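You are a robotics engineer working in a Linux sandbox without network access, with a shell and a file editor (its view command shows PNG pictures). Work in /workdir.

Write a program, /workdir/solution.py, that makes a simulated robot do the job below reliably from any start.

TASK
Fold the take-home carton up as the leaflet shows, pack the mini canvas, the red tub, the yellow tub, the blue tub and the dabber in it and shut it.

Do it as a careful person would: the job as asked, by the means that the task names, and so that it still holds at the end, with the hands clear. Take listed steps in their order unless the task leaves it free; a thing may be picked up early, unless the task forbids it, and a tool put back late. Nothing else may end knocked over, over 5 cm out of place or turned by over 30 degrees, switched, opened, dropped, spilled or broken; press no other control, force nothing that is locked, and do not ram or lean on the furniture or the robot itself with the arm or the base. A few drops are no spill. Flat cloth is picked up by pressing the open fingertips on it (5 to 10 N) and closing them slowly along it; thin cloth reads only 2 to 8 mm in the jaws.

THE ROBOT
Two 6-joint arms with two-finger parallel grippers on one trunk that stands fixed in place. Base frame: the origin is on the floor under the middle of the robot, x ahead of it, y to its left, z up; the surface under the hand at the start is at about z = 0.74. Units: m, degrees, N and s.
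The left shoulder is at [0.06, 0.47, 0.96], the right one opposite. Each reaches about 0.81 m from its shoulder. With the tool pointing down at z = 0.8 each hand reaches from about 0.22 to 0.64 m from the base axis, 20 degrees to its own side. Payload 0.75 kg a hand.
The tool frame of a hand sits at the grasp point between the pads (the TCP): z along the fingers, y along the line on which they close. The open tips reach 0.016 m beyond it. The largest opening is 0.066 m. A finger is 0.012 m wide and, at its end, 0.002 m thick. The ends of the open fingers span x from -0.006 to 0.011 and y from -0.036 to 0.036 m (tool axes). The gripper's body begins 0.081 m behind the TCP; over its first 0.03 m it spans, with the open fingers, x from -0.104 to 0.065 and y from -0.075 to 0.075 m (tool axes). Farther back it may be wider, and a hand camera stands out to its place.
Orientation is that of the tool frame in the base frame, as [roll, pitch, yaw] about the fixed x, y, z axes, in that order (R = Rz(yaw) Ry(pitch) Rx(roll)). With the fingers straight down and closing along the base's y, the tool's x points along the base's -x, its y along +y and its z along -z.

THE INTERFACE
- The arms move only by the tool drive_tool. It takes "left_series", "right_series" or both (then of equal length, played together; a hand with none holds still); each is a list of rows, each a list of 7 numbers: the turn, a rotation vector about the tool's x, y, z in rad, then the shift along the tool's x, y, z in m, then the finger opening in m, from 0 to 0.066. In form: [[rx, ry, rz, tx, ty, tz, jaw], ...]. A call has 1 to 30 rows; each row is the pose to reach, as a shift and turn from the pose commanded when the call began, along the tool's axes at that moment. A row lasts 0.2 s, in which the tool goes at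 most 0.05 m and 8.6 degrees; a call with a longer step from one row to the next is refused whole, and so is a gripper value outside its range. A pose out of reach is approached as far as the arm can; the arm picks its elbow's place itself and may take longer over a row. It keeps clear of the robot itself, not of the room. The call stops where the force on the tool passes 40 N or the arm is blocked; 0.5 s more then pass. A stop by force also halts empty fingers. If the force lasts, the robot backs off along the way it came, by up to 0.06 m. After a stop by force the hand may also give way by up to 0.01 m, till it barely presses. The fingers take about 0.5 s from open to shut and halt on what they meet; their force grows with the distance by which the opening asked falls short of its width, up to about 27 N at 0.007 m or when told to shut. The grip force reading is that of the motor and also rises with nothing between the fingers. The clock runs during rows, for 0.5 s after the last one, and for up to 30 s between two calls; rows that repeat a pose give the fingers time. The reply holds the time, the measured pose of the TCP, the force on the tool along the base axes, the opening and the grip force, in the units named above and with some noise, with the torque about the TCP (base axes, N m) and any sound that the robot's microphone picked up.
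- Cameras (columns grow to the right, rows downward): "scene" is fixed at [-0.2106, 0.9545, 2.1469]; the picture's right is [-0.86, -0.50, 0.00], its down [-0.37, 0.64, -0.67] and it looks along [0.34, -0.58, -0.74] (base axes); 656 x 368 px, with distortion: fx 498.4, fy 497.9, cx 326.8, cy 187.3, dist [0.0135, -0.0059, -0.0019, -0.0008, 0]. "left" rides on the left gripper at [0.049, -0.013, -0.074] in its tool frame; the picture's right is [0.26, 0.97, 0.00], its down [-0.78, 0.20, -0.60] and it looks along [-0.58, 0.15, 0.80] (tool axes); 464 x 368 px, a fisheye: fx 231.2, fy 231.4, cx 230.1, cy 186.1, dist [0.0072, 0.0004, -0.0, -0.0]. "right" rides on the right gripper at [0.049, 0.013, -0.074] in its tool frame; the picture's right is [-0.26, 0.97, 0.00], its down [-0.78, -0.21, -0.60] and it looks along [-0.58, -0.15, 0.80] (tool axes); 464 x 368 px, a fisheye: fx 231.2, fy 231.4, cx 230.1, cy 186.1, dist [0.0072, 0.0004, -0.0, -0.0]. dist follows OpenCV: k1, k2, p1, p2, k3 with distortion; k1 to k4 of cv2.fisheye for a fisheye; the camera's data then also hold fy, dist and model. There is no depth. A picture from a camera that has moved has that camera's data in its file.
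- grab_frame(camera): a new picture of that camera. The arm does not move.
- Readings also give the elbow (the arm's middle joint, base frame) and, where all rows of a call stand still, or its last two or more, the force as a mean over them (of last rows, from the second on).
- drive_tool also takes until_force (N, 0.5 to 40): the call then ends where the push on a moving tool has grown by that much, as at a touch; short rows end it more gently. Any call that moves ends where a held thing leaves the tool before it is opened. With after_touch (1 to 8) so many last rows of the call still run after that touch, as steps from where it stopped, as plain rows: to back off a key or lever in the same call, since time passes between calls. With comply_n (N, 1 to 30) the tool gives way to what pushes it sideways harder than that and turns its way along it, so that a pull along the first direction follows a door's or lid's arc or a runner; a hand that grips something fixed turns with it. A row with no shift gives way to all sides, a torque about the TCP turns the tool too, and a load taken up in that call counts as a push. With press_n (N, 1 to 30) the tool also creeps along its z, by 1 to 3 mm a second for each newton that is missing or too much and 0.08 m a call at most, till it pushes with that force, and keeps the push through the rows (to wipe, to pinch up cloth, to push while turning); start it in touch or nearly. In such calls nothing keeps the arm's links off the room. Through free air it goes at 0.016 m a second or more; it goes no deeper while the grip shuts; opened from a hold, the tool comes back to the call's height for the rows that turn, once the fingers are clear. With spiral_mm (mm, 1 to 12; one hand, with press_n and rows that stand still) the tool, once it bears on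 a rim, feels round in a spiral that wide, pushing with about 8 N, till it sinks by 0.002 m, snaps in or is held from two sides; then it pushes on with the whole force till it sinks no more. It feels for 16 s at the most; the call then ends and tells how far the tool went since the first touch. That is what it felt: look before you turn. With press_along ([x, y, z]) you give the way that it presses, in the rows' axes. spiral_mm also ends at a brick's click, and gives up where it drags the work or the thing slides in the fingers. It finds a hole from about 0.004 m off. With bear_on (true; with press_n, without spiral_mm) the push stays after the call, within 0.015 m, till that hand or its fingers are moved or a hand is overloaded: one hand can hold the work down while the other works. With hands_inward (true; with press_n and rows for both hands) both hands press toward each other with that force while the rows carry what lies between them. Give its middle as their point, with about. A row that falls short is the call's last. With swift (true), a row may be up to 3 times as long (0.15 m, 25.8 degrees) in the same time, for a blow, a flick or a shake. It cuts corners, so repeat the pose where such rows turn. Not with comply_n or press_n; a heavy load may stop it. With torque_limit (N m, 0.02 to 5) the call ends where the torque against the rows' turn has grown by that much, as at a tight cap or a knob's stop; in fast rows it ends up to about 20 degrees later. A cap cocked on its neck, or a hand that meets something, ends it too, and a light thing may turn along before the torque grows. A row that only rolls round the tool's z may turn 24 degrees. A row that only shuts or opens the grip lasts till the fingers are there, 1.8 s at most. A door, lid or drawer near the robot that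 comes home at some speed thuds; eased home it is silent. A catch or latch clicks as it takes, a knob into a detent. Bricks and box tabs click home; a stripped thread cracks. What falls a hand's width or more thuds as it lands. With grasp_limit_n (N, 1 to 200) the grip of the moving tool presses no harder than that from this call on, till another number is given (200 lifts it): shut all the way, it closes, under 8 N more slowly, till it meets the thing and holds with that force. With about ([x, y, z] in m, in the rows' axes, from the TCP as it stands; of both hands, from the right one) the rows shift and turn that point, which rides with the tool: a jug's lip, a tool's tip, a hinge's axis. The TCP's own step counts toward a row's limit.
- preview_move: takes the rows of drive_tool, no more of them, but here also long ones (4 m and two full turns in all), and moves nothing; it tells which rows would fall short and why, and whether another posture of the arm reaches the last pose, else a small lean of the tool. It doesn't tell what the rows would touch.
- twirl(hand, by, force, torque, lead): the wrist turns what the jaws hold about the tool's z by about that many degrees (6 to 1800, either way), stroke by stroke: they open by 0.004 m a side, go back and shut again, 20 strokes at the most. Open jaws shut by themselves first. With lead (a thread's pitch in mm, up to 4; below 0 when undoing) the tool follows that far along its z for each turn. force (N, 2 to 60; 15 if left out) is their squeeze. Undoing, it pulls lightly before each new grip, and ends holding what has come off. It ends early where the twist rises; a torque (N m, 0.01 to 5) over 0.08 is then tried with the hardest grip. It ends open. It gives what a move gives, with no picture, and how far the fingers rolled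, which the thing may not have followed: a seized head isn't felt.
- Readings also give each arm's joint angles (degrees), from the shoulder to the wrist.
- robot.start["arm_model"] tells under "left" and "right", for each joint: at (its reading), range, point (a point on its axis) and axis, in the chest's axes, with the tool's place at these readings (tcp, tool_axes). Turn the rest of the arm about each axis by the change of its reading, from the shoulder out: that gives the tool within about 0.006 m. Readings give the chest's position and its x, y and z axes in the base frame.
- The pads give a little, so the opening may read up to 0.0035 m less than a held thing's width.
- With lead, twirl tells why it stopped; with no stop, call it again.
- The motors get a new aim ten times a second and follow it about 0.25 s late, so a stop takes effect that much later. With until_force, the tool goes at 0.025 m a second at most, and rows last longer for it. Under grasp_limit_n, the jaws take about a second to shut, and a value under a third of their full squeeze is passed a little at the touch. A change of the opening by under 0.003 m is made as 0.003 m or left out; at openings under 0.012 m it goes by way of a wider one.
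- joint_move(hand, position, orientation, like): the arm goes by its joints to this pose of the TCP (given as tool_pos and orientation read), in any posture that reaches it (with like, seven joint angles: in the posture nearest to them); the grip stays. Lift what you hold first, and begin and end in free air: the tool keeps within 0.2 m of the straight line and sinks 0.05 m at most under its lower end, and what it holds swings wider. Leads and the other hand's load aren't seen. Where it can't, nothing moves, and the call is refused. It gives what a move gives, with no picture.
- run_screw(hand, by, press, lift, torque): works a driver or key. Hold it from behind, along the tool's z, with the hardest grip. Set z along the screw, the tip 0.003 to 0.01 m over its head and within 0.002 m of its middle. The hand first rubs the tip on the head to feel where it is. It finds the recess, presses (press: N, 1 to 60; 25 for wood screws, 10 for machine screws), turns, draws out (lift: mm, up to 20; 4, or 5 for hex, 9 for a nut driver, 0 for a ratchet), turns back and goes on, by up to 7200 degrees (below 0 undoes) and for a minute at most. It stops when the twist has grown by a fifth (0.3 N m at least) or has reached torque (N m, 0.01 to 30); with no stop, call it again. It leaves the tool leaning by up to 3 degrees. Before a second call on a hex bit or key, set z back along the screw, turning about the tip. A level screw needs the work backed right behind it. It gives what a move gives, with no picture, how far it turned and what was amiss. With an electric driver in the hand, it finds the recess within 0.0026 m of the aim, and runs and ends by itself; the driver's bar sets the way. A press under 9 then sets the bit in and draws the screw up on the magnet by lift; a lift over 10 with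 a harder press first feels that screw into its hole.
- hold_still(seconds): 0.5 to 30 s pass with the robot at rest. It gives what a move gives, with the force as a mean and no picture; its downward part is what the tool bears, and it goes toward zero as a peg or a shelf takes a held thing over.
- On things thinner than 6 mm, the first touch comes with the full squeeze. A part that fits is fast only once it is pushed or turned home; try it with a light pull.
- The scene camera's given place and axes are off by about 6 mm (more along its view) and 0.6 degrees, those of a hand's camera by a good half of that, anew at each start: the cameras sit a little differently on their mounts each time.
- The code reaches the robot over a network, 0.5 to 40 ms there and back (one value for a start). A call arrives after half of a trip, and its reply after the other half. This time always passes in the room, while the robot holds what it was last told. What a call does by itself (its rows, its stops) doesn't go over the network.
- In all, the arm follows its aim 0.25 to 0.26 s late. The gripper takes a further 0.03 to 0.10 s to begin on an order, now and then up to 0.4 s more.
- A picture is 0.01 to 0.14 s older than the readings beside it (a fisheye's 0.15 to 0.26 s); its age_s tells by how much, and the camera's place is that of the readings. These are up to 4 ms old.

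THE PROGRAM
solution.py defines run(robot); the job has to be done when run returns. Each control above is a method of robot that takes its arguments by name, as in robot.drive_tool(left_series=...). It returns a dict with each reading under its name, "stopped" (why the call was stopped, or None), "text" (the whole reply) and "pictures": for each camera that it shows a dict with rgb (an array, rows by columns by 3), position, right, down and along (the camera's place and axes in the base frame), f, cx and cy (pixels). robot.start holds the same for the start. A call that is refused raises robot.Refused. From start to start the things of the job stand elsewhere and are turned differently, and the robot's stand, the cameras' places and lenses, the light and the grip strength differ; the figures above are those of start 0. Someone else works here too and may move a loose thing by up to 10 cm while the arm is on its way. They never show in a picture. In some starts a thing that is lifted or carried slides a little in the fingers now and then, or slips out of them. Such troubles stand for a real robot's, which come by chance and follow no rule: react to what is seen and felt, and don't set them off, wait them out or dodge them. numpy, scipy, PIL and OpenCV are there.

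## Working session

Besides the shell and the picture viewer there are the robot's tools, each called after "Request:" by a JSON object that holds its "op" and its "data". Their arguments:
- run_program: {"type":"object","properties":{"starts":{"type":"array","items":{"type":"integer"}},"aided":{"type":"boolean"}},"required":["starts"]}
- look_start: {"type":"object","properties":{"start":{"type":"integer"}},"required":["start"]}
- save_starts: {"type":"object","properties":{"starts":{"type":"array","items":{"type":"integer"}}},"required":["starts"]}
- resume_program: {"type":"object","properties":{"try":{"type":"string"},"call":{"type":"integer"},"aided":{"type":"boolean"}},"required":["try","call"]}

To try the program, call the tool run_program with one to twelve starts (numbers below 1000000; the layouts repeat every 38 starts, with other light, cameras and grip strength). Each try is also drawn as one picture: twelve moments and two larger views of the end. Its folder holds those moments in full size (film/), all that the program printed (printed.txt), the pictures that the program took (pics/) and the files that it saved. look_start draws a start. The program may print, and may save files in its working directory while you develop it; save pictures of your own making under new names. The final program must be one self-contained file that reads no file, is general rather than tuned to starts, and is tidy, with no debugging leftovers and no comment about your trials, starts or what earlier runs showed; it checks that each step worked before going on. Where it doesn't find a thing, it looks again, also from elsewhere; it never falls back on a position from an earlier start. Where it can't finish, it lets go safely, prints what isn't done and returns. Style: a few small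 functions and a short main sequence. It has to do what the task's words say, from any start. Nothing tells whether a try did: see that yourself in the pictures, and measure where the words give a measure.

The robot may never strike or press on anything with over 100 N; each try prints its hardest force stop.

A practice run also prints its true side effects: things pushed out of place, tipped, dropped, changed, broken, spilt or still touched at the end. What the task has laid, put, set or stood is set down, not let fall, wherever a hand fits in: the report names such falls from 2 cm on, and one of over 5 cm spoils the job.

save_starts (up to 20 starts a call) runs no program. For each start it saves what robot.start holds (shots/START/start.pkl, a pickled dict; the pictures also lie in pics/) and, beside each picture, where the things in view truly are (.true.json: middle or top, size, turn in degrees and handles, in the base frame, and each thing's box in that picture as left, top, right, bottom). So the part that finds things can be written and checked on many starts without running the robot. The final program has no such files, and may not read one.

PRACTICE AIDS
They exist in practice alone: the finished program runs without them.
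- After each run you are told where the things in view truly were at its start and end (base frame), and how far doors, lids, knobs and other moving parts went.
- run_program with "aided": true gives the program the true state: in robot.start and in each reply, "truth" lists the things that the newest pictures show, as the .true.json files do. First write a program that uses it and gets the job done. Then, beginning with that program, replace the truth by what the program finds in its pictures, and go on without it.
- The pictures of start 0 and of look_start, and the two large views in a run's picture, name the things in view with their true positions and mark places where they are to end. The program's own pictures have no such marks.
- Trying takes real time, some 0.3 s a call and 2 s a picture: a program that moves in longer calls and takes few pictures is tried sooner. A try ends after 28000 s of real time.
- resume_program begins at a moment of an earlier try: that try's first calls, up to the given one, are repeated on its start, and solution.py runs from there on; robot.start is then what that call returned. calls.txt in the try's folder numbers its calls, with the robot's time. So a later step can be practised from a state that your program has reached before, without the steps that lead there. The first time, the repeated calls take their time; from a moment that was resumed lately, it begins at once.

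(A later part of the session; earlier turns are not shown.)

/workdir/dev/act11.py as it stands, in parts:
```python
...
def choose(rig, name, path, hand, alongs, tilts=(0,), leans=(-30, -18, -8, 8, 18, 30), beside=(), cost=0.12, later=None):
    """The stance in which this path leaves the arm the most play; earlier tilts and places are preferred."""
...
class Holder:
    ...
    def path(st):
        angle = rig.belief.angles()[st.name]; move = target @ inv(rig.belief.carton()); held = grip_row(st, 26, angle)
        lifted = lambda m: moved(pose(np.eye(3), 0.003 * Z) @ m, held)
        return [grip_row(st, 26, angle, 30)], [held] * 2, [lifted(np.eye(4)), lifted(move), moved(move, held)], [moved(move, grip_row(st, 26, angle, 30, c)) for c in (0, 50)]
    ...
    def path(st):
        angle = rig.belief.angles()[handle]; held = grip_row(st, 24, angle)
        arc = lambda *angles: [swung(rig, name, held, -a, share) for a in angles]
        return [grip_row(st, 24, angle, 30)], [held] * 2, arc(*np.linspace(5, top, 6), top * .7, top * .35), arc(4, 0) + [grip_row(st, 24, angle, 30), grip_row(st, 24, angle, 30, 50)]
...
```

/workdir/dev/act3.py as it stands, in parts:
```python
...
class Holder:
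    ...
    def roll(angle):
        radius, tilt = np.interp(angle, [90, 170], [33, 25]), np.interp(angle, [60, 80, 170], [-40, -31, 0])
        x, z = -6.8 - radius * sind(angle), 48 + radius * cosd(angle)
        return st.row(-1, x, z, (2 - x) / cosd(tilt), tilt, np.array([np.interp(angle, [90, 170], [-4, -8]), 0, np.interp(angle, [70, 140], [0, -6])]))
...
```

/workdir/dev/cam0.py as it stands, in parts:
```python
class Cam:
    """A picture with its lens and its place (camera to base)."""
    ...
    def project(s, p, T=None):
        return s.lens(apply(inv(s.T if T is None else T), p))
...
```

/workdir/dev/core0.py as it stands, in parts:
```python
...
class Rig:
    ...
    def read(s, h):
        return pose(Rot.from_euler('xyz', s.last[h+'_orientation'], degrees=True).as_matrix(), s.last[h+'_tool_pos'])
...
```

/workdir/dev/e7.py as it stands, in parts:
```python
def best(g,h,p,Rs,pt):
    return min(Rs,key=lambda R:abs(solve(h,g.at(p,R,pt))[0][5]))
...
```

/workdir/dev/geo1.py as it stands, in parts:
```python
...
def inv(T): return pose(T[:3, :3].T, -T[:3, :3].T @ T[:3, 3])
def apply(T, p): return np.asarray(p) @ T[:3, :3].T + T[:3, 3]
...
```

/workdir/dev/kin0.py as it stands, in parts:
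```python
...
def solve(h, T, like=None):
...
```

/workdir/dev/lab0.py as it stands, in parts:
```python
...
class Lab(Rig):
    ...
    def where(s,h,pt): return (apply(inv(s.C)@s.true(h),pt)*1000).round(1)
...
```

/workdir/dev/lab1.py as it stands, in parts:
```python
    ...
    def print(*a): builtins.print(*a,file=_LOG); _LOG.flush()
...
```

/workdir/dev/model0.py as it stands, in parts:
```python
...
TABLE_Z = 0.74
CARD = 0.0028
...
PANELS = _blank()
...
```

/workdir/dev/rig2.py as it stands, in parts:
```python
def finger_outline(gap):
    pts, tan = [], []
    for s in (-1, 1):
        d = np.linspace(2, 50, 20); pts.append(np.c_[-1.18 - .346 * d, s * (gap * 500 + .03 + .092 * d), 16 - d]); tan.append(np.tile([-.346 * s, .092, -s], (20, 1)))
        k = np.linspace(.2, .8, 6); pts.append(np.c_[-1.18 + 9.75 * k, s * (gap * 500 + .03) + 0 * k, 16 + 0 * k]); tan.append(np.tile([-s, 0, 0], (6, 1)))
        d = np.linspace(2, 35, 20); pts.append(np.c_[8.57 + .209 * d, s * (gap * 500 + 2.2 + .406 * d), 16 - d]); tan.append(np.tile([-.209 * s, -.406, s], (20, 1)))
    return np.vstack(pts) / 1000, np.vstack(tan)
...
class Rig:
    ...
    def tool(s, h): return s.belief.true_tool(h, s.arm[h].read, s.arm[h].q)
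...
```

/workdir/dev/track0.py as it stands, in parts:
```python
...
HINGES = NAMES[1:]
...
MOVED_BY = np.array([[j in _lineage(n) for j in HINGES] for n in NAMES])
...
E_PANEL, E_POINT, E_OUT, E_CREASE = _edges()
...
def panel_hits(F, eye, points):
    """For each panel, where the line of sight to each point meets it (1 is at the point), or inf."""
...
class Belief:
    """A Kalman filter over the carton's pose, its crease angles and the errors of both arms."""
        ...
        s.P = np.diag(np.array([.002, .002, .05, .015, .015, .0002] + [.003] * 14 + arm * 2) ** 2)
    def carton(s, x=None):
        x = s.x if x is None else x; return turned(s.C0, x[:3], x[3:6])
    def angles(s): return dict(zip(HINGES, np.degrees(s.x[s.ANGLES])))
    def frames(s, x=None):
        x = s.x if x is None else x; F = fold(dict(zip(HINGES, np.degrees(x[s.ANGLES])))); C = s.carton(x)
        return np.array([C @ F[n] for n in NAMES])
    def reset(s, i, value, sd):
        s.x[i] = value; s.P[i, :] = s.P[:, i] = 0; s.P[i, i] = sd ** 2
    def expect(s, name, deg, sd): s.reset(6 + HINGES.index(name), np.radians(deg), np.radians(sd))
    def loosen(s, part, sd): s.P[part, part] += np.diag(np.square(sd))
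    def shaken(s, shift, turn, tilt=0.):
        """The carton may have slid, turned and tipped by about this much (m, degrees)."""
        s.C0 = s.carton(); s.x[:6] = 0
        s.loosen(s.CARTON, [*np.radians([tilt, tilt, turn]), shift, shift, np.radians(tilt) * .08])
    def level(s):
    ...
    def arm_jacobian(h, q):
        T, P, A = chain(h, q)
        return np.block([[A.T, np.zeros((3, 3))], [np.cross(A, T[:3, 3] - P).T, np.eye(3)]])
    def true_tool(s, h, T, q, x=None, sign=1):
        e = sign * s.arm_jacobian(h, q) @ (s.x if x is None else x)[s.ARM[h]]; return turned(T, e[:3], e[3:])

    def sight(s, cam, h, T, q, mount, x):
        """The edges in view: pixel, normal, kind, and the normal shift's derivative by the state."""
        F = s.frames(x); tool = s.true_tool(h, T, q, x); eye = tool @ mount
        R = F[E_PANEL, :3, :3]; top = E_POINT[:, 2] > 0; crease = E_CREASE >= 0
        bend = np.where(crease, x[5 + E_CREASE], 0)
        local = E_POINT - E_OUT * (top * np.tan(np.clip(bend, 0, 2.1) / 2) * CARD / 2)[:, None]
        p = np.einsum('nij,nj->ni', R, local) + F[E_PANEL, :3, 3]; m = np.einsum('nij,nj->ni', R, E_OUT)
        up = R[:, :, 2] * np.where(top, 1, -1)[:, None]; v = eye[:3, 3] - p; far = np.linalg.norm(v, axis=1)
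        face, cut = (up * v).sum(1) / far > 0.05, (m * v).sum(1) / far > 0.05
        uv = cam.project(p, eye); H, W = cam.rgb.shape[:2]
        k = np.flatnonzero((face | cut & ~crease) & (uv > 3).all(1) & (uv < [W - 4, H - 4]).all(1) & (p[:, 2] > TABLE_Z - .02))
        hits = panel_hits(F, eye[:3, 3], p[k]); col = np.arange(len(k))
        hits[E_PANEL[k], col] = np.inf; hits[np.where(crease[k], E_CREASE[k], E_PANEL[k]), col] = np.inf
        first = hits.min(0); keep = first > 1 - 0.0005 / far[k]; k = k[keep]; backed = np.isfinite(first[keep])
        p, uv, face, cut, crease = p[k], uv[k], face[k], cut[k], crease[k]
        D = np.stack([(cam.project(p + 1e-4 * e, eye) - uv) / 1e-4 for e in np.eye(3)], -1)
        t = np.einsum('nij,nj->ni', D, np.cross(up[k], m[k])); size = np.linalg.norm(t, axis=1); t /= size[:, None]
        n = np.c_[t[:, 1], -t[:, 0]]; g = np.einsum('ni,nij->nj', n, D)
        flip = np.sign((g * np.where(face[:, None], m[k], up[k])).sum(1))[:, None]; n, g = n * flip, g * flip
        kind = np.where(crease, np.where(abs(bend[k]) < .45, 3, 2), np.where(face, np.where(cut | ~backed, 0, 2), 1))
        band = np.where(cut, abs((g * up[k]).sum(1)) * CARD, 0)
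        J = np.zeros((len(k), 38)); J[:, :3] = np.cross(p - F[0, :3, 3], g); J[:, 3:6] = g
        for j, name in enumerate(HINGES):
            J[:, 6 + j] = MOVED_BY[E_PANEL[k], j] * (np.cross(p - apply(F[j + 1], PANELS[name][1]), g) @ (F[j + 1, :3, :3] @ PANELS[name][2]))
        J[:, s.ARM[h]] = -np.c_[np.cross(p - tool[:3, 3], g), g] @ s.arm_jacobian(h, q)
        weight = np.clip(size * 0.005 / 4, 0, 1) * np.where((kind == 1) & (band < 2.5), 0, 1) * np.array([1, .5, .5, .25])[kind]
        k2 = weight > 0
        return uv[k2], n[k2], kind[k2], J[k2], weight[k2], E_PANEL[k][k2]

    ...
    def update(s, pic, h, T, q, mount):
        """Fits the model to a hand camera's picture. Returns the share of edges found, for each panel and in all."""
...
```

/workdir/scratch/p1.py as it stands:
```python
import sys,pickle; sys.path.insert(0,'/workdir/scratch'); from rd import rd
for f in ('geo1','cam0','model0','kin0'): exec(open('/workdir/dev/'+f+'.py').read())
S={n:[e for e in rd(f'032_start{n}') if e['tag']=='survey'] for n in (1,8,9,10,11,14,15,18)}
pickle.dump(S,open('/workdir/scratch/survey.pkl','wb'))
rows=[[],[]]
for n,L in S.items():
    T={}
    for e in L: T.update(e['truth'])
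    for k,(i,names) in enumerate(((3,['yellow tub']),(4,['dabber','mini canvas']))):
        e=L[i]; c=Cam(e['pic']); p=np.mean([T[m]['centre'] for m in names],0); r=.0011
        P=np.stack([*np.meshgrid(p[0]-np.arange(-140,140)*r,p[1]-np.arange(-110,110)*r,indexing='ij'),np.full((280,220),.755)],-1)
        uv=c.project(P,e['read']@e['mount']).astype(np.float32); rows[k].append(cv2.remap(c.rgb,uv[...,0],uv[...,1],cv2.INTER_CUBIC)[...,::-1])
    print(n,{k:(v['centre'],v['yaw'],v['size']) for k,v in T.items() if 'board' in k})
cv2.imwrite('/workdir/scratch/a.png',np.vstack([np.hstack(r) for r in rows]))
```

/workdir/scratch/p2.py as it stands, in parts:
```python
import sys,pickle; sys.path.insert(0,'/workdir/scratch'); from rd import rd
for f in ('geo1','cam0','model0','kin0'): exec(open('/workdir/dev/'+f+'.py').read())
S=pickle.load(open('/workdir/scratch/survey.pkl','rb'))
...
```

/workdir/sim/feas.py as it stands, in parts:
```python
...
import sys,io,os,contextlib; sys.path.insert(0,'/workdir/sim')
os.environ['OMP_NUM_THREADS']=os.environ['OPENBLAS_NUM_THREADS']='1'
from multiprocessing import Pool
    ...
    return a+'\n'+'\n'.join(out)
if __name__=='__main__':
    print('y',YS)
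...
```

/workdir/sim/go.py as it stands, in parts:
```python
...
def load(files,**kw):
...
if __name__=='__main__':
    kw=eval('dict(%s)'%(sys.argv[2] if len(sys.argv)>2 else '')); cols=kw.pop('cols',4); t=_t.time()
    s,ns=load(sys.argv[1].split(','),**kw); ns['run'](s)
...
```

View /workdir/scratch/a.png

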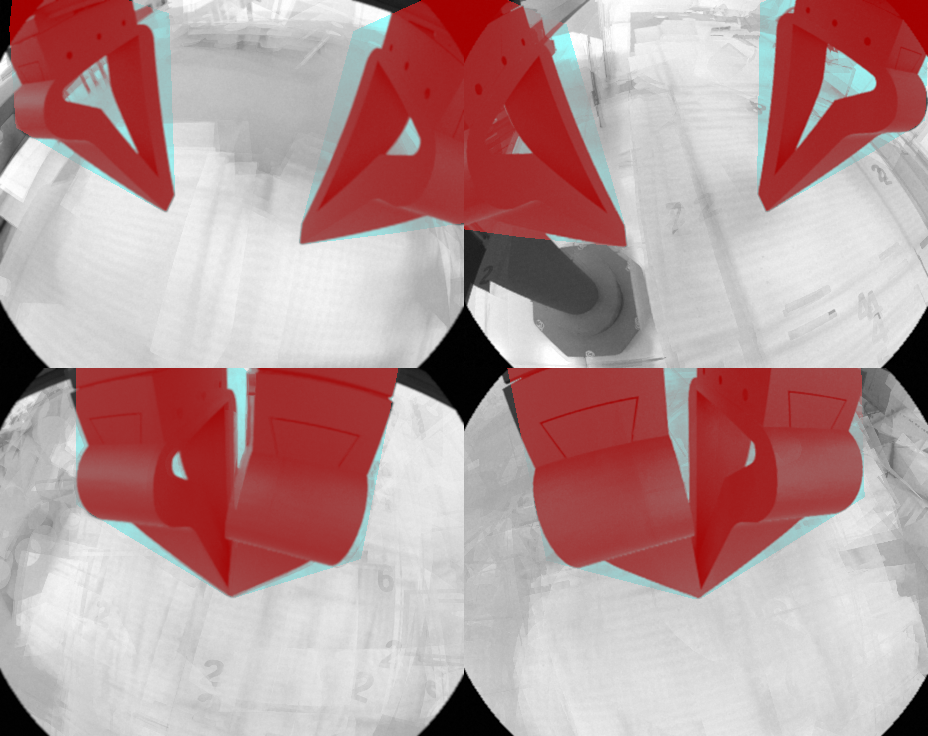

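```bash
cd /workdir; cat > dev/view0.py <<'EOF'
FINGER = np.array([(-1.2, 0, 16), (8.6, 0, 16), (8.6, 2.2, 16), (21, 18, -28), (28, 27, -50), (19, 28, -52), (16, 26, -76), (19, 8, -89), (-27, 0, -60)]) / 1000

class View(Cam):
    """A hand camera's picture with the arm's readings; blind marks the fingers and whatever is too dark to judge."""
    def __init__(s, pic, hand, read, q, gap, mount):
        super().__init__(pic); s.hand, s.read, s.q, s.mount = hand, read, q, mount
        s.fingers = np.zeros(s.rgb.shape[:2], np.uint8); cv2.circle(s.fingers, tuple(map(int, s.c)), 550, 1, 640)
        for side in (-1, 1):
            cv2.fillConvexPoly(s.fingers, cv2.convexHull(s.project((FINGER + Y * gap / 2) * [1, side, 1], mount).astype(np.int32)), 1)
        light = np.percentile(s.rgb[s.fingers == 0][:, 0], 85)
        dark = cv2.morphologyEx((s.rgb.max(2) < 0.33 * light).astype(np.uint8), cv2.MORPH_OPEN, np.ones((6, 6)))
        s.blind = cv2.dilate(dark | s.fingers, np.ones((7, 7))).astype(np.float32)
        s.log = np.log(s.rgb.astype(np.float32) + 8)
        s.shade = np.log(s.rgb[..., 0] + np.float32(0.25 * light)); s.warmth = s.log[..., 0] - s.log[..., 1]
EOF
python3 - <<'EOF'
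s=open('/workdir/dev/track0.py').read()
a=s.index("    def sight(s"); b=s.index("def finger_outline")
new='''    def sight(s, view, x):
        """The edges in view: pixel, normal, kind (face, far side of a cut, fold, flat crease), the normal shift's derivative by the state, and weight."""
        F = s.frames(x); tool = s.true_tool(view.hand, view.read, view.q, x); eye = tool @ view.mount
        R = F[E_PANEL, :3, :3]; top = E_POINT[:, 2] > 0; crease = E_CREASE >= 0
        bend = np.where(crease, x[5 + E_CREASE], 0)
        local = E_POINT - E_OUT * (top * np.tan(np.clip(bend, 0, 2.1) / 2) * CARD / 2)[:, None]
        p = np.einsum('nij,nj->ni', R, local) + F[E_PANEL, :3, 3]; m = np.einsum('nij,nj->ni', R, E_OUT)
        up = R[:, :, 2] * np.where(top, 1, -1)[:, None]; v = eye[:3, 3] - p; far = np.linalg.norm(v, axis=1)
        face, cut = (up * v).sum(1) / far > 0.05, (m * v).sum(1) / far > 0.05
        uv = view.project(p, eye); H, W = view.rgb.shape[:2]
        k = np.flatnonzero((face | cut & ~crease) & (uv > 3).all(1) & (uv < [W - 4, H - 4]).all(1) & (p[:, 2] > TABLE_Z - .02))
        k = k[view.fingers[uv[k, 1].astype(int), uv[k, 0].astype(int)] == 0]
        hits = panel_hits(F, eye[:3, 3], p[k]); col = np.arange(len(k))
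        hits[E_PANEL[k], col] = np.inf; hits[np.where(crease[k], E_CREASE[k], E_PANEL[k]), col] = np.inf
        first = hits.min(0); keep = first > 1 - 0.0005 / far[k]; k = k[keep]; backed = np.isfinite(first[keep])
        p, uv, face, cut, crease = p[k], uv[k], face[k], cut[k], crease[k]
        D = np.stack([(view.project(p + 1e-4 * e, eye) - uv) / 1e-4 for e in np.eye(3)], -1)
        t = np.einsum('nij,nj->ni', D, np.cross(up[k], m[k])); size = np.linalg.norm(t, axis=1); t /= size[:, None]
        n = np.c_[t[:, 1], -t[:, 0]]; g = np.einsum('ni,nij->nj', n, D)
        flip = np.sign((g * np.where(face[:, None], m[k], up[k])).sum(1))[:, None]; n, g = n * flip, g * flip
        kind = np.where(crease, np.where(abs(bend[k]) < .45, 3, 2), np.where(face, np.where(cut | ~backed, 0, 2), 1))
        band = np.where(cut, abs((g * up[k]).sum(1)) * CARD, 0)
        J = np.zeros((len(k), 38)); J[:, :3] = np.cross(p - F[0, :3, 3], g); J[:, 3:6] = g
        for j, name in enumerate(HINGES):
            J[:, 6 + j] = MOVED_BY[E_PANEL[k], j] * (np.cross(p - apply(F[j + 1], PANELS[name][1]), g) @ (F[j + 1, :3, :3] @ PANELS[name][2]))
        J[:, s.ARM[view.hand]] = -np.c_[np.cross(p - tool[:3, 3], g), g] @ s.arm_jacobian(view.hand, view.q)
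        weight = np.clip(size * 0.005 / 4, 0, 1) * np.where((kind == 1) & (band < 2.5), 0, 1) * np.array([1, .5, .5, .25])[kind]
        return [a[weight > 0] for a in (uv, n, kind, ~backed & ((kind == 1) | ~cut | crease), J, weight)]

    @staticmethod
    def profiles(view, uv, n, kind, outline, reach):
        """How strongly the picture shows each edge at each shift along its normal."""
        d = np.arange(-reach - 2, reach + 2.1, 0.5 if reach < 8 else 1.); step = round(1 / (d[1] - d[0])); a = 2 * step
        def sample(img, side, border=0):
            w = (uv[:, None] + n[:, None] * d[None, :, None] + side * n[:, None, ::-1] * [1, -1]).astype(np.float32)
            return cv2.remap(img, w[..., 0], w[..., 1], cv2.INTER_LINEAR, borderValue=border)
        def across(img, blur):
            img = cv2.GaussianBlur(img, (0, 0), blur + reach / 25); return sum(sample(img, side) for side in (-2, 0, 2)) / 3
        fall = lambda g: g[:, step:-3 * step] - g[:, 3 * step:-step]
        g = across(view.shade, 0.6); drop = fall(g)
        e = np.choose(kind[:, None], [drop, -drop, 1.5 * abs(drop), 3 * (np.minimum(g[:, :-2 * a], g[:, 2 * a:]) - g[:, a:-a])])
        e = np.maximum(e, outline[:, None] * np.maximum(OPT.get('rev', .4) * abs(drop), OPT.get('chr', 2) * (fall(across(view.warmth, 1.2)) - 0.012)))
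        hidden = sample(view.blind, 0, 1)[:, a:-a] > 0
        return d[a:-a], np.where(hidden, 0, e), hidden[:, hidden.shape[1] // 2]

    def fitted(s, view):
        """A copy that is fitted to the picture, with the share of its edges that were found and a score to compare guesses by."""
        new = s.copy(); new.share, new.score = 0., -np.inf; info = np.linalg.inv(s.P)
        for keep in (1, .6, .35, .2, .12, .07, .04, 0, 0):
            uv, n, kind, outline, J, weight = s.sight(view, new.x)
            if len(uv) < 15: return new
            sd = np.clip(keep * np.sqrt(((J @ s.P) * J).sum(1)), 0, 20) + 0.8
            d, e, hidden = s.profiles(view, uv, n, kind, outline, int(min(40, 2.5 * np.percentile(sd, 90))))
            lo, hi = np.roll(e, 1, 1), np.roll(e, -1, 1); peak = (e >= lo) & (e > hi); peak[:, [0, -1]] = False
            like = peak * np.clip((e - 0.012) / 0.08, 0, 1) * (1 + e); weight = weight * ~hidden
            at = d + (d[1] - d[0]) * np.clip((hi - lo) / (2 * (2 * e - lo - hi) + 1e-6), -.5, .5)
            dx = np.zeros(38)
            for _ in range(4):
                w = like * np.exp(-0.5 * ((at - (J @ dx)[:, None]) / sd[:, None]) ** 2)
                total = w.sum(1); r = (w * at).sum(1) / (total + 1e-9)
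                w = weight * total / (total + 0.15) / (2 * sd) ** 2
                A = J.T @ (J * w[:, None]) + info
                dx = np.linalg.solve(A, J.T @ (w * r) - info @ (new.x - s.x))
            new.x += dx
        found = weight @ (total > 0.15); P = np.linalg.inv(A); new.P = (P + P.T) / 2
        new.share = found / (weight.sum() + 5); new.score = found - 0.7 * (weight.sum() - found) - 0.5 * (new.x - s.x) @ info @ (new.x - s.x)
        new.debug = (uv, n, kind, hidden, total, r); new.seen = weight.sum() #dev
        return new
'''
s=s[:a]+new+s[b:]
s=s.replace('''    def carton(s, x=None):''','''    def copy(s):
        new = Belief(s.C0); new.x, new.P = s.x.copy(), s.P.copy(); return new
    def carton(s, x=None):''')
s=s.replace('''    def expect(s, name, deg, sd): s.reset(6 + HINGES.index(name), np.radians(deg), np.radians(sd))
''','''    def expect(s, name, deg, sd): s.reset(6 + HINGES.index(name), np.radians(deg), np.radians(sd))
    def guessing(s, angles, sd=6):
        new = s.copy()
        for name, deg in angles.items(): new.expect(name, deg, sd)
        return new
''')
open('/workdir/dev/track1.py','w').write(s)
EOF
cat > scratch/tk.py <<'EOF'
import sys,pickle,os,glob; sys.path.insert(0,'/workdir/scratch'); from rd import rd
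os.environ['OMP_NUM_THREADS']=os.environ['OPENBLAS_NUM_THREADS']='1'
OPT=eval('dict(%s)'%os.environ.get('OPT',''))
for f in ('geo1','cam0','model0','kin0','view0','track1'): exec(open('/workdir/dev/'+f+'.py').read())
np.set_printoptions(suppress=True,linewidth=200); cv2.setNumThreads(1)
def belief(e):
    B=Belief.__new__(Belief); B.__dict__.update(pickle.loads(e['belief'])); return B
def gap_of(e):
    if 'gap' in e: return e['gap']
    c=Cam(e['pic']); g=e['pic']['rgb'].max(2).astype(float); best=[]
    for gap in np.arange(0,.067,.002):
        p=np.array([(3,s*(gap*500+y),z) for s in(-1,1) for y,z in((2.5,10),(4,4),(5,-2))])/1000; uv=c.project(p,e['mount']).round().astype(int)
        q=np.array([(-6,s*(gap*500-1.5),z) for s in(-1,1) for z in(12,6)])/1000; w=c.project(q,e['mount']).round().astype(int)
        best.append((g[uv[:,1],uv[:,0]].mean()-.1*np.minimum(g[w[:,1],w[:,0]],120).mean()*(gap>.006)-8*(gap<=.006)-2*(gap==0),gap))
    return min(best)[1]
def view(e): return View(e['pic'],e['cam'],e['read'],e['q'],gap_of(e),e['mount'])
def overlay(e,B,tag='',sc=1.):
    im=e['pic']['rgb'][:,:,::-1].copy(); im[view(e).blind>0,0]=110; im=cv2.resize(im,None,fx=sc,fy=sc,interpolation=cv2.INTER_CUBIC)
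    if hasattr(B,'debug'):
        uv,n,kind,hidden,total,r=B.debug
        for p,k,h,t in zip(uv,kind,hidden,total):
            c=(120,60,60) if h else ((0,200,0) if k<2 else (200,200,0)) if t>.15 else (0,0,255) if k<2 else (0,140,255)
            cv2.circle(im,tuple(((p+.5)*sc).astype(int).tolist()),1,c,-1)
    im=cv2.rotate(im,cv2.ROTATE_180); cv2.putText(im,tag,(4,14),0,.5,(0,255,255),1); return im
def sheet(ims,cols):
    while len(ims)%cols: ims.append(ims[0]*0)
    cv2.imwrite('/workdir/scratch/a.png',np.vstack([np.hstack(ims[i:i+cols]) for i in range(0,len(ims),cols)]))
def cases(run):
    T={}
    for i,e in enumerate(rd(run)):
        T.update(e['truth'])
        if 'belief' in e:
            e['i']=i; e['run']=run; B=belief(e); e['stale']=B.angles()
            for n in HINGES:
                if n in e['truth']: B.expect(n,e['truth'][n]['now'],1.)
            e['B']=B; yield e
if __name__=='__main__':
    ims=[]
    for a in sys.argv[1:]:
        run,*idx=a.split(':'); out=[]
        for e in cases(run):
            if idx and str(e['i']) not in idx[0].split(','): continue
            B=e['B']; B.shaken(.003,1); t=time.time(); N=B.fitted(view(e)); out.append(f"{e['i']}{e['cam'][0]}:{e['tag']} {N.share:.2f}")
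            if idx: ims.append(overlay(e,N,out[-1]))
        print(run,' '.join(out),round(time.time()-t,2))
    if ims: sheet(ims,3)
EOF
python3 scratch/tk.py 032_start8 033 034 035
```

```text
Traceback (most recent call last):
  File "<stdin>", line 2, in <module>
ValueError: substring not found
Traceback (most recent call last):
  File "/workdir/scratch/tk.py", line 4, in <module>
    for f in ('geo1','cam0','model0','kin0','view0','track1'): exec(open('/workdir/dev/'+f+'.py').read())
                                                                    ~~~~^^^^^^^^^^^^^^^^^^^^^^^^^
FileNotFoundError: [Errno 2] No such file or directory: '/workdir/dev/track1.py'
```

```bash
cd /workdir; python3 - <<'EOF'
s=open('/workdir/dev/track0.py').read()
a=s.index("    def sight(s")
new='''    def sight(s, view, x):
        """The edges in view: pixel, normal, kind (face, far side of a cut, fold, flat crease), the normal shift's derivative by the state, and weight."""
        F = s.frames(x); tool = s.true_tool(view.hand, view.read, view.q, x); eye = tool @ view.mount
        R = F[E_PANEL, :3, :3]; top = E_POINT[:, 2] > 0; crease = E_CREASE >= 0
        bend = np.where(crease, x[5 + E_CREASE], 0)
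        local = E_POINT - E_OUT * (top * np.tan(np.clip(bend, 0, 2.1) / 2) * CARD / 2)[:, None]
        p = np.einsum('nij,nj->ni', R, local) + F[E_PANEL, :3, 3]; m = np.einsum('nij,nj->ni', R, E_OUT)
        up = R[:, :, 2] * np.where(top, 1, -1)[:, None]; v = eye[:3, 3] - p; far = np.linalg.norm(v, axis=1)
        face, cut = (up * v).sum(1) / far > 0.05, (m * v).sum(1) / far > 0.05
        uv = view.project(p, eye); H, W = view.rgb.shape[:2]
        k = np.flatnonzero((face | cut & ~crease) & (uv > 3).all(1) & (uv < [W - 4, H - 4]).all(1) & (p[:, 2] > TABLE_Z - .02))
        k = k[view.fingers[uv[k, 1].astype(int), uv[k, 0].astype(int)] == 0]
        hits = panel_hits(F, eye[:3, 3], p[k]); col = np.arange(len(k))
        hits[E_PANEL[k], col] = np.inf; hits[np.where(crease[k], E_CREASE[k], E_PANEL[k]), col] = np.inf
        first = hits.min(0); keep = first > 1 - 0.0005 / far[k]; k = k[keep]; backed = np.isfinite(first[keep])
        p, uv, face, cut, crease = p[k], uv[k], face[k], cut[k], crease[k]
        D = np.stack([(view.project(p + 1e-4 * e, eye) - uv) / 1e-4 for e in np.eye(3)], -1)
        t = np.einsum('nij,nj->ni', D, np.cross(up[k], m[k])); size = np.linalg.norm(t, axis=1); t /= size[:, None]
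        n = np.c_[t[:, 1], -t[:, 0]]; g = np.einsum('ni,nij->nj', n, D)
        flip = np.sign((g * np.where(face[:, None], m[k], up[k])).sum(1))[:, None]; n, g = n * flip, g * flip
        kind = np.where(crease, np.where(abs(bend[k]) < .45, 3, 2), np.where(face, np.where(cut | ~backed, 0, 2), 1))
        band = np.where(cut, abs((g * up[k]).sum(1)) * CARD, 0)
        J = np.zeros((len(k), 38)); J[:, :3] = np.cross(p - F[0, :3, 3], g); J[:, 3:6] = g
        for j, name in enumerate(HINGES):
            J[:, 6 + j] = MOVED_BY[E_PANEL[k], j] * (np.cross(p - apply(F[j + 1], PANELS[name][1]), g) @ (F[j + 1, :3, :3] @ PANELS[name][2]))
        J[:, s.ARM[view.hand]] = -np.c_[np.cross(p - tool[:3, 3], g), g] @ s.arm_jacobian(view.hand, view.q)
        weight = np.clip(size * 0.005 / 4, 0, 1) * np.where((kind == 1) & (band < 2.5), 0, 1) * np.array([1, .5, .5, .25])[kind]
        return [a[weight > 0] for a in (uv, n, kind, ~backed & (kind != 3) & (~cut | crease), J, weight)]

    @staticmethod
    def profiles(view, uv, n, kind, outline, reach):
        """How strongly the picture shows each edge at each shift along its normal."""
        d = np.arange(-reach - 2, reach + 2.1, 0.5 if reach < 8 else 1.); step = round(1 / (d[1] - d[0])); a = 2 * step
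        def sample(img, side, border=0):
            w = (uv[:, None] + n[:, None] * d[None, :, None] + side * n[:, None, ::-1] * [1, -1]).astype(np.float32)
            return cv2.remap(img, w[..., 0], w[..., 1], cv2.INTER_LINEAR, borderValue=border)
        def across(img, blur):
            img = cv2.GaussianBlur(img, (0, 0), blur + reach / 25); return sum(sample(img, side) for side in (-2, 0, 2)) / 3
        fall = lambda g: g[:, step:-3 * step] - g[:, 3 * step:-step]
        g = across(view.shade, 0.6); drop = fall(g)
        e = np.choose(kind[:, None], [drop, -drop, 1.5 * abs(drop), 3 * (np.minimum(g[:, :-2 * a], g[:, 2 * a:]) - g[:, a:-a])])
        e = np.maximum(e, outline[:, None] * np.maximum(OPT.get('rev', .4) * abs(drop), OPT.get('chr', 2) * (fall(across(view.warmth, 1.2)) - 0.012)))
        hidden = sample(view.blind, 0, 1)[:, a:-a] > 0
        return d[a:-a], np.where(hidden, 0, e), hidden[:, hidden.shape[1] // 2]

    def fitted(s, view):
        """A copy that is fitted to the picture, with the share of its edges that were found and a score to compare guesses by."""
        new = s.copy(); new.share, new.score = 0., -np.inf; info = np.linalg.inv(s.P)
        for keep in (1, .6, .35, .2, .12, .07, .04, 0, 0):
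            uv, n, kind, outline, J, weight = s.sight(view, new.x)
            if len(uv) < 15: return new
            sd = np.clip(keep * np.sqrt(((J @ s.P) * J).sum(1)), 0, 20) + 0.8
            d, e, hidden = s.profiles(view, uv, n, kind, outline, int(min(40, 2.5 * np.percentile(sd, 90))))
            lo, hi = np.roll(e, 1, 1), np.roll(e, -1, 1); peak = (e >= lo) & (e > hi); peak[:, [0, -1]] = False
            like = peak * np.clip((e - 0.012) / 0.08, 0, 1) * (1 + e); weight = weight * ~hidden
            at = d + (d[1] - d[0]) * np.clip((hi - lo) / (2 * (2 * e - lo - hi) + 1e-6), -.5, .5)
            dx = np.zeros(38)
            for _ in range(4):
                w = like * np.exp(-0.5 * ((at - (J @ dx)[:, None]) / sd[:, None]) ** 2)
                total = w.sum(1); r = (w * at).sum(1) / (total + 1e-9)
                w = weight * total / (total + 0.15) / (2 * sd) ** 2
                A = J.T @ (J * w[:, None]) + info
                dx = np.linalg.solve(A, J.T @ (w * r) - info @ (new.x - s.x))
            new.x += dx
        found = weight @ (total > 0.15); P = np.linalg.inv(A); new.P = (P + P.T) / 2
        new.share = found / (weight.sum() + 5); new.score = found - 0.7 * (weight.sum() - found) - 0.5 * (new.x - s.x) @ info @ (new.x - s.x)
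        new.debug = (uv, n, kind, hidden, total, r); new.seen = weight.sum() #dev
        return new
'''
s=s[:a]+new
s=s.replace('''    def carton(s, x=None):''','''    def copy(s):
        new = Belief(s.C0); new.x, new.P = s.x.copy(), s.P.copy(); return new
    def carton(s, x=None):''')
s=s.replace('''    def expect(s, name, deg, sd): s.reset(6 + HINGES.index(name), np.radians(deg), np.radians(sd))
''','''    def expect(s, name, deg, sd): s.reset(6 + HINGES.index(name), np.radians(deg), np.radians(sd))
    def guessing(s, angles, sd=6):
        new = s.copy()
        for name, deg in angles.items(): new.expect(name, deg, sd)
        return new
''')
open('/workdir/dev/track1.py','w').write(s)
EOF
python3 scratch/tk.py 032_start8 033 034 035
```

```text
032_start8 6l:slide 0.89 7r:slide 0.85 8l:slid 0.93 9l:hold 0.92 10r:tip 0.90 11r:low 0.87 15r:tipped 0.92 16l:hold 0.96 17r:scoop 0.91 18r:scooped 0.79 19l:hold 0.94 20r:lay 0.82 21r:over 0.82 27r:carry 0.75 28r:carried 0.79 29l:hold 0.86 30r:rock 0.81 31r:rocked 0.77 32l:hold 0.77 33r:scoop 0.87 34r:scooped 0.91 35l:hold 0.91 36r:lay 0.77 37r:over 0.79 41r:laid 0.80 42l:hold 0.77 43r:ear 0.87 44r:eared 0.80 45l:hold 0.89 46r:ear 0.83 47r:eared 0.82 48r:hold 0.75 49l:ear 0.89 50l:eared 0.79 51r:hold 0.84 52l:ear 0.64 53l:eared 0.88 54r:hold 0.77 55l:rock 0.80 56l:rocked 0.81 57l:hold 0.79 58r:front 0.73 76r:up 0.76 80r:rolled 0.78 81r:carry 0.81 82r:carried 0.88 83r:hold 0.89 84l:tip 0.88 85l:low 0.86 89l:tipped 0.87 90r:hold 0.78 91l:scoop 0.81 92l:scooped 0.91 93r:hold 0.94 94l:lay 0.86 95l:laid 0.82 96r:hold 0.87 97l:rock 0.80 98l:rocked 0.84 99r:hold 0.88 100l:scoop 0.76 101l:scooped 0.78 102r:carry 0.69 103r:carried 0.76 104r:hold 0.91 105l:lay 0.75 106l:laid 0.70 107l:hold 0.89 108r:rock 0.87 109r:rocked 0.91 110r:hold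 0.88 111l:scoop 0.90 112l:scooped 0.84 113r:hold 0.85 114l:lay 0.86 115l:laid 0.84 116r:carry 0.80 117r:carried 0.84 118r:hold 0.81 119l:lid 0.77 123l:lifted 0.71 124l:back 0.74 129l:raised 0.33 130r:hold 0.78 131l:lid 0.72 135l:lifted 0.70 136l:back 0.51 141l:raised 0.32 0.13
033 0r:hold 0.60 1l:ear 0.78 5l:eared 0.79 6r:hold 0.74 7l:ear 0.78 12l:eared 0.80 13r:hold 0.87 14l:lid 0.77 18l:lifted 0.68 19l:back 0.51 24l:raised 0.38 0.17
034 0r:hold 0.59 1l:ear 0.77 6l:eared 0.72 7r:hold 0.72 8l:ear 0.78 13l:eared 0.79 14r:hold 0.88 15l:lid 0.81 19l:lifted 0.85 20l:back 0.79 25l:raised 0.37 26r:stop 0.42 27l:back 0.18 28r:shut 0.82 29r:shut 0.81 30r:shut 0.81 31r:shut 0.70 32r:shut 0.78 33r:shut 0.64 34r:lower 0.49 35r:tuck 0.86 36r:tuck 0.83 37r:tuck 0.84 0.11
035 0r:hold 0.95 1l:lay 0.85 0.09
```

```bash
cd /workdir; cat > scratch/tb.py <<'EOF'
exec(open('/workdir/scratch/tk.py').read().split("if __name__")[0])
from multiprocessing import Pool
import collections
GUESS=dict(scooped=[45,25],laid=[83,65],eared=[85,60],tipped=[7],rocked=[11])
def one(run):
    rng=np.random.default_rng(1); out=[]; prev=None
    for e in cases(run):
        if e['truth'].get('carton',{}).get('tilt',0)>1: continue
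        V=view(e); B=e['B'].copy(); B.shaken(.002,1); ref=B.fitted(V); rel=lambda N:apply(inv(N.carton())@N.true_tool(e['cam'],e['read'],e['q']),[0,0,.06])
        A=e['B'].angles(); changed=[n for n in HINGES if prev and n in e['truth'] and abs(A[n]-prev[n])>4.5]
        B=ref.copy(); B.P=e['B'].P.copy()
        for n in HINGES:
            if abs(A[n])>3: B.expect(n,A[n]+rng.normal()*2,2.5)
        B.x[2:5]+=rng.normal(size=3)*[.03,.005,.005]; B.shaken(.007,2.5)
        G=[{}]; name=max(changed,key=lambda n:abs(A[n]-prev[n])) if changed and e['tag'] in GUESS else None
        if name: G=[{name:v} for v in GUESS[e['tag']]+[prev[name]]]
        N=max((B.guessing(g).fitted(V) for g in G),key=lambda n:n.score)
        W=B.copy(); a=rng.uniform(0,7); W.x[3:5]+=rng.uniform(.035,.09)*np.array([np.cos(a),np.sin(a)]); W=W.fitted(V)
        out.append((run,e['i'],e['tag'],ref.share,N.share,1000*np.linalg.norm(rel(N)-rel(ref)),name,N.angles()[name]-A[name] if name else 0,W.share,1000*np.linalg.norm(rel(W)-rel(ref)))); prev=A
    return out
if __name__=='__main__':
    with Pool(2) as p: R=sum(p.map(one,sys.argv[1:]),[])
    by=collections.defaultdict(list)
    for r in R: by[r[2]].append(r)
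    for t,L in by.items():
        a=np.array([[r[3],r[4],r[5],abs(r[7]),r[8]*(r[9]>8)] for r in L]); q=lambda k,*p:np.percentile(a[:,k],p).round(2)
        print(f'{t:8} n={len(L):3} share {q(0,0,10,50)} pert {q(1,0,10,50)} off {q(2,50,90,100)} ang {q(3,50,90,100)} wrong {q(4,50,90,100)}')
    print('bad',[(r[0],r[1],r[2],round(r[4],2),round(r[5],1),r[6],round(r[7])) for r in R if r[5]>4 or abs(r[7])>5][:30])
    a=np.array([[r[4],r[5],abs(r[7]),r[8]*(r[9]>8)] for r in R]); print('ALL off>2',(a[:,1]>2).mean().round(3),'off>4',(a[:,1]>4).mean().round(3),'ang>4',(a[:,2]>4).sum(),'share<.55',(a[:,0]<.55).mean().round(3),'wrong>.55',(a[:,3]>.55).mean().round(3))
EOF
time python3 scratch/tb.py 032_start8 032_start9 032_start1 032_start10 032_start15 031_start10 031_start18 031_start8 2>&1 | sed 's/np.float64//g'
```

```text
multiprocessing.pool.RemoteTraceback: 
"""
Traceback (most recent call last):
  File "/workdir/scratch/tb.py", line 7, in one
    for e in cases(run):
             ~~~~~^^^^^
  File "<string>", line 31, in cases
KeyError: 'truth'
"""

The above exception was the direct cause of the following exception:

Traceback (most recent call last):
  File "/workdir/scratch/tb.py", line 22, in <module>
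    with Pool(2) as p: R=sum(p.map(one,sys.argv[1:]),[])
                             ~~~~~^^^^^^^^^^^^^^^^^^
KeyError: 'truth'
real	0m44.522s
user	1m25.999s
sys	0m0.750s
```

```bash
cd /workdir; sed -i "s/        T.update(e\['truth'\])/        e.setdefault('truth',{})/" scratch/tk.py; time python3 scratch/tb.py 032_start8 032_start9 032_start1 032_start10 032_start15 032_start18  2>&1 | sed 's/np.float64//g'
```

```text
slide    n= 44 share [0.68 0.78 0.88] pert [0.69 0.78 0.88] off [0.54 1.49 4.89] ang [0. 0. 0.] wrong [0.28 0.5  0.75]
slid     n= 20 share [0.9  0.91 0.92] pert [0.91 0.91 0.92] off [0.4  0.89 2.38] ang [0. 0. 0.] wrong [0.32 0.5  0.54]
hold     n= 78 share [0.7  0.78 0.88] pert [0.72 0.78 0.88] off [0.5  1.85 8.2 ] ang [0. 0. 0.] wrong [0.28 0.58 0.65]
tip      n=  8 share [0.83 0.84 0.89] pert [0.83 0.84 0.89] off [0.13 0.18 0.2 ] ang [0. 0. 0.] wrong [0.24 0.27 0.27]
low      n=  8 share [0.79 0.8  0.87] pert [0.79 0.8  0.87] off [0.09 0.13 0.14] ang [0. 0. 0.] wrong [0.21 0.25 0.27]
tipped   n=  8 share [0.83 0.86 0.91] pert [0.83 0.86 0.91] off [0.12 0.29 0.31] ang [0.3  0.56 0.83] wrong [0.35 0.5  0.57]
scoop    n= 14 share [0.76 0.78 0.9 ] pert [0.76 0.8  0.9 ] off [0.17 0.33 0.42] ang [0. 0. 0.] wrong [0.3  0.42 0.42]
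scooped  n= 14 share [0.78 0.79 0.88] pert [0.78 0.79 0.88] off [0.41 0.99 2.14] ang [0.85 2.01 3.3 ] wrong [0.32 0.57 0.71]
lay      n= 21 share [0.7  0.75 0.86] pert [0.71 0.76 0.87] off [0.33 0.74 3.09] ang [0. 0. 0.] wrong [0.37 0.66 0.87]
over     n= 18 share [0.72 0.74 0.76] pert [0.72 0.74 0.78] off [ 0.55  1.5  12.05] ang [0. 0. 0.] wrong [0.19 0.46 0.73]
carry    n= 11 share [0.68 0.73 0.87] pert [0.65 0.77 0.87] off [0.78 2.98 3.02] ang [0. 0. 0.] wrong [0.35 0.59 0.65]
carried  n= 11 share [0.76 0.78 0.87] pert [0.73 0.79 0.87] off [0.5  1.75 2.75] ang [0. 0. 0.] wrong [0.35 0.59 0.73]
rock     n=  6 share [0.8  0.8  0.82] pert [0.74 0.76 0.79] off [0.51 5.32 5.38] ang [0. 0. 0.] wrong [0.19 0.29 0.37]
rocked   n=  6 share [0.77 0.79 0.82] pert [0.78 0.79 0.83] off [0.38 0.84 0.85] ang [ 1.5   7.65 13.2 ] wrong [0.22 0.44 0.54]
laid     n= 17 share [0.68 0.7  0.86] pert [0.67 0.76 0.86] off [1.2  9.12 9.93] ang [  7.69  64.92 127.6 ] wrong [0.25 0.44 0.48]
ear      n= 26 share [0.65 0.75 0.86] pert [0.68 0.75 0.85] off [0.47 1.31 2.04] ang [0. 0. 0.] wrong [0.25 0.44 0.68]
eared    n= 24 share [0.73 0.78 0.86] pert [0.57 0.74 0.85] off [0.32 0.85 0.99] ang [ 0.26 48.19 63.08] wrong [0.22 0.37 0.51]
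front    n=  1 share [0.73 0.73 0.73] pert [0.73 0.73 0.73] off [0.25 0.25 0.25] ang [0. 0. 0.] wrong [0.39 0.39 0.39]
up       n=  1 share [0.77 0.77 0.77] pert [0.65 0.65 0.65] off [1.99 1.99 1.99] ang [0. 0. 0.] wrong [0.1 0.1 0.1]
rolled   n=  1 share [0.78 0.78 0.78] pert [0.72 0.72 0.72] off [1.74 1.74 1.74] ang [0. 0. 0.] wrong [0.16 0.16 0.16]
lid      n=  2 share [0.72 0.73 0.75] pert [0.73 0.74 0.76] off [1.59 1.93 2.02] ang [0. 0. 0.] wrong [0.26 0.31 0.32]
lifted   n=  2 share [0.7 0.7 0.7] pert [0.72 0.73 0.78] off [1.46 2.07 2.23] ang [0. 0. 0.] wrong [0.28 0.29 0.29]
back     n=  2 share [0.52 0.54 0.63] pert [0.75 0.75 0.75] off [2.76 3.23 3.35] ang [0. 0. 0.] wrong [0.49 0.54 0.55]
raised   n=  2 share [0.32 0.32 0.33] pert [0.25 0.26 0.28] off [23.64 33.12 35.48] ang [0. 0. 0.] wrong [0.26 0.3  0.3 ]
bad [('032_start8', 30, 'rock', (0.74), (5.3), None, 0), ('032_start8', 41, 'laid', (0.85), (9.5), 'sideL', -19), ('032_start8', 106, 'laid', (0.73), (9.9), 'wingR', -24), ('032_start8', 129, 'raised', (0.25), (35.5), None, 0), ('032_start8', 141, 'raised', (0.3), (11.8), None, 0), ('032_start9', 43, 'laid', (0.86), (8.9), 'sideL', -18), ('032_start9', 46, 'eared', (0.57), (0.8), 'fearR', 61), ('032_start1', 35, 'laid', (0.91), (0.9), 'sideR', -15), ('032_start1', 38, 'rocked', (0.81), (0.1), 'sideL', -13), ('032_start1', 48, 'laid', (0.86), (8.7), 'sideL', -18), ('032_start1', 57, 'eared', (0.95), (0.1), 'fearR', 19), ('032_start10', 29, 'over', (0.72), (12.1), None, 0), ('032_start10', 33, 'laid', (0.67), (1.2), 'fearR', 128), ('032_start10', 43, 'laid', (0.85), (7.9), 'sideL', -16), ('032_start10', 46, 'hold', (0.77), (8.2), None, 0), ('032_start10', 48, 'eared', (0.65), (0.3), 'fearR', 63), ('032_start15', 33, 'laid', (0.77), (2.3), 'fearR', 127), ('032_start15',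 35, 'rock', (0.79), (5.4), None, 0), ('032_start15', 46, 'laid', (0.8), (8.6), 'sideL', -8), ('032_start15', 49, 'eared', (0.75), (0.2), 'fearR', 62), ('032_start18', 20, 'slide', (0.8), (4.9), None, 0)]
ALL off>2 0.104 off>4 0.038 ang>4 14 share<.55 0.006 wrong>.55 0.09
real	1m6.241s
user	1m52.122s
sys	0m0.705s
```

```bash
cd /workdir; python3 scratch/tk.py 032_start8:41,106,30 032_start9:43,46 032_start1:35,48,38 032_start10:46
```

```text
032_start8 30r:rock 0.81 41r:laid 0.80 106l:laid 0.70 0.12
032_start9 43r:laid 0.86 46r:eared 0.73 0.13
032_start1 35r:laid 0.87 38r:rocked 0.82 48r:laid 0.84 0.12
032_start10 46l:hold 0.78 0.14
```

View /workdir/scratch/a.png

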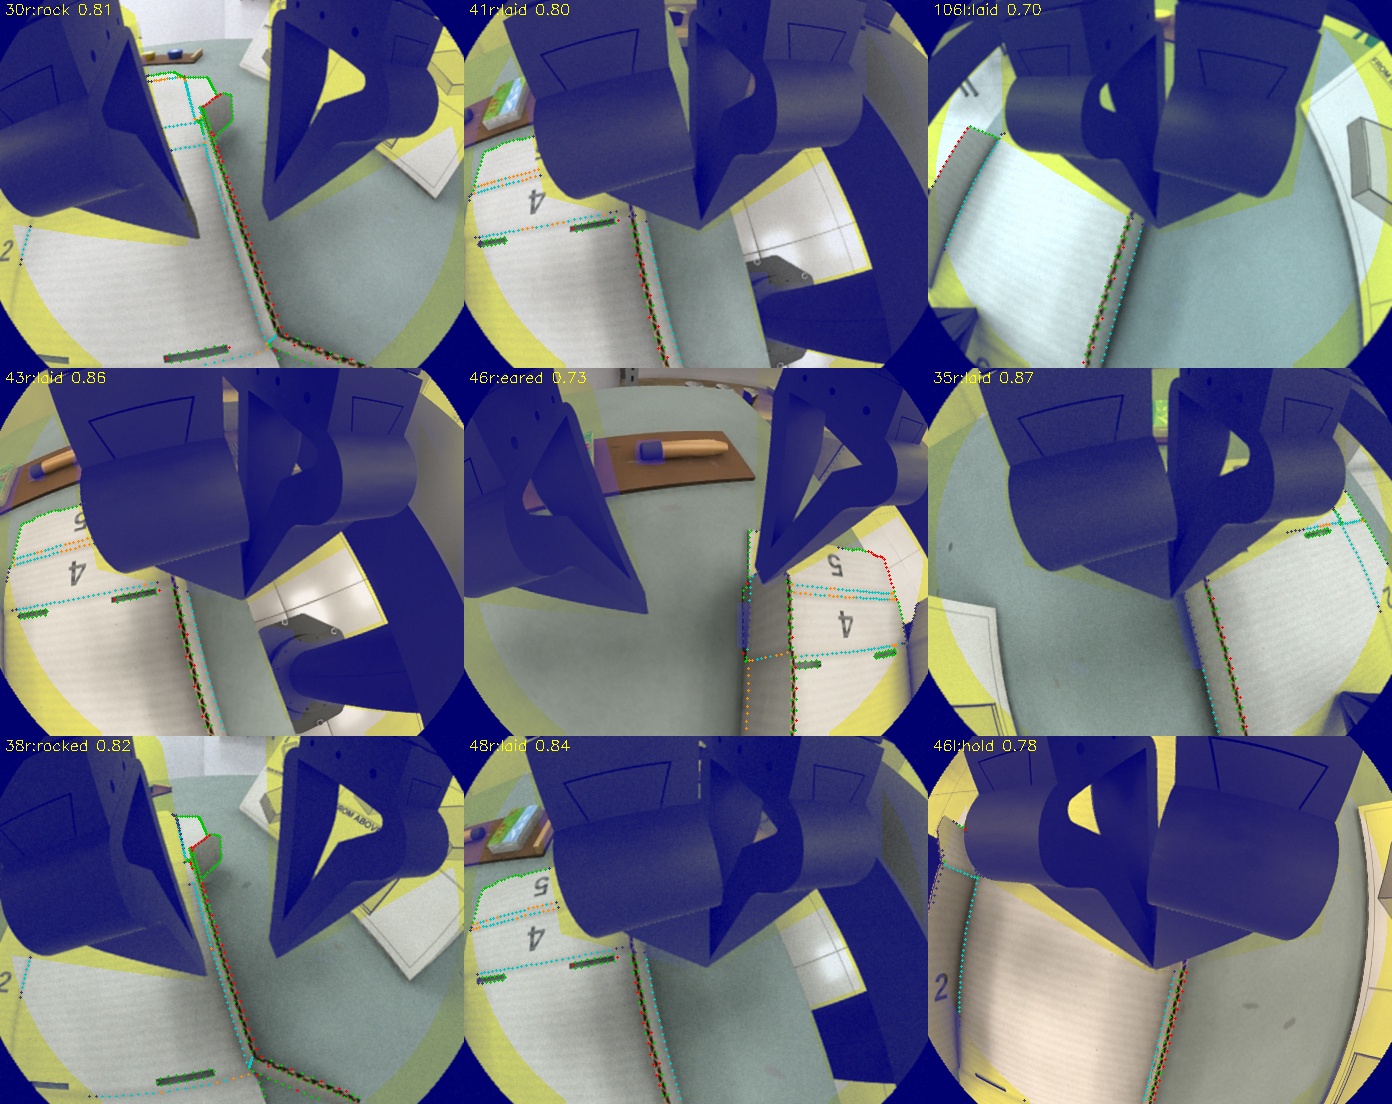

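```bash
cd /workdir; python3 scratch/p1.py; python3 - <<'EOF'
import pickle
S=pickle.load(open('/workdir/scratch/survey.pkl','rb'))
T={}
for e in S[8]: T.update(e['truth'])
for k,v in T.items():
    if k in('mini canvas','dabber','red tub','tub board','canvas board') or 'leaf' in k: print(k,v)
print([ (e['cam'],list(e)) for e in S[8]][:2], list(T))
EOF
```

```text
1 {'tub board': ([0.384, 0.42, 0.749], -61.0, [0.09, 0.24, 0.018]), 'canvas board': ([0.524, -0.394, 0.749], 76.0, [0.09, 0.24, 0.018])}
8 {'tub board': ([0.419, 0.415, 0.749], -110.0, [0.09, 0.24, 0.018]), 'canvas board': ([0.551, -0.354, 0.749], 94.0, [0.09, 0.24, 0.018])}
9 {'canvas board': ([0.483, -0.387, 0.749], -89.0, [0.09, 0.24, 0.018]), 'tub board': ([0.436, 0.443, 0.749], -88.0, [0.09, 0.24, 0.018])}
10 {'tub board': ([0.562, 0.369, 0.749], -94.0, [0.09, 0.24, 0.018]), 'canvas board': ([0.539, -0.414, 0.749], -63.0, [0.09, 0.24, 0.018])}
11 {'canvas board': ([0.403, -0.442, 0.749], 57.0, [0.09, 0.24, 0.018]), 'tub board': ([0.47, 0.335, 0.749], -98.0, [0.09, 0.24, 0.018])}
14 {'canvas board': ([0.404, -0.428, 0.749], 101.0, [0.09, 0.24, 0.018]), 'tub board': ([0.366, 0.383, 0.749], -84.0, [0.09, 0.24, 0.018])}
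15 {'canvas board': ([0.455, -0.358, 0.749], -70.0, [0.09, 0.24, 0.018]), 'tub board': ([0.45, 0.443, 0.749], 165.0, [0.09, 0.24, 0.018])}
18 {'canvas board': ([0.452, -0.401, 0.749], -124.0, [0.09, 0.24, 0.018]), 'tub board': ([0.493, 0.422, 0.749], -112.0, [0.09, 0.24, 0.018])}
red tub {'name': 'red tub', 'centre': [0.341, 0.435, 0.756], 'size': [0.036, 0.036, 0.02], 'yaw': -110.0, 'tilt': 0, 'foot_top_z': [0.746, 0.766]}
dabber {'name': 'dabber', 'centre': [0.606, -0.355, 0.754], 'size': [0.09, 0.017, 0.017], 'yaw': -176.0, 'tilt': 0, 'foot_top_z': [0.746, 0.763]}
mini canvas {'name': 'mini canvas', 'centre': [0.491, -0.358, 0.754], 'size': [0.07, 0.05, 0.016], 'yaw': 94.0, 'tilt': 0, 'foot_top_z': [0.746, 0.762]}
tub board {'name': 'tub board', 'centre': [0.419, 0.415, 0.749], 'size': [0.09, 0.24, 0.018], 'yaw': -110.0, 'tilt': 0, 'foot_top_z': [0.74, 0.758]}
canvas board {'name': 'canvas board', 'centre': [0.551, -0.354, 0.749], 'size': [0.09, 0.24, 0.018], 'yaw': 94.0, 'tilt': 0, 'foot_top_z': [0.74, 0.758]}
[('left', ['tag', 'cam', 'pic', 'truth', 'n', 'read', 'q', 'mount']), ('right', ['tag', 'cam', 'pic', 'truth', 'n', 'read', 'q', 'mount'])] ['lid', 'front', 'inside', 'fearL', 'red tub', 'flap', 'wingL', 'inner', 'dabber', 'blue tub', 'bearL', 'mini canvas', 'top', 'sideL', 'yellow tub', 'carton', 'tub board', 'canvas board']
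```

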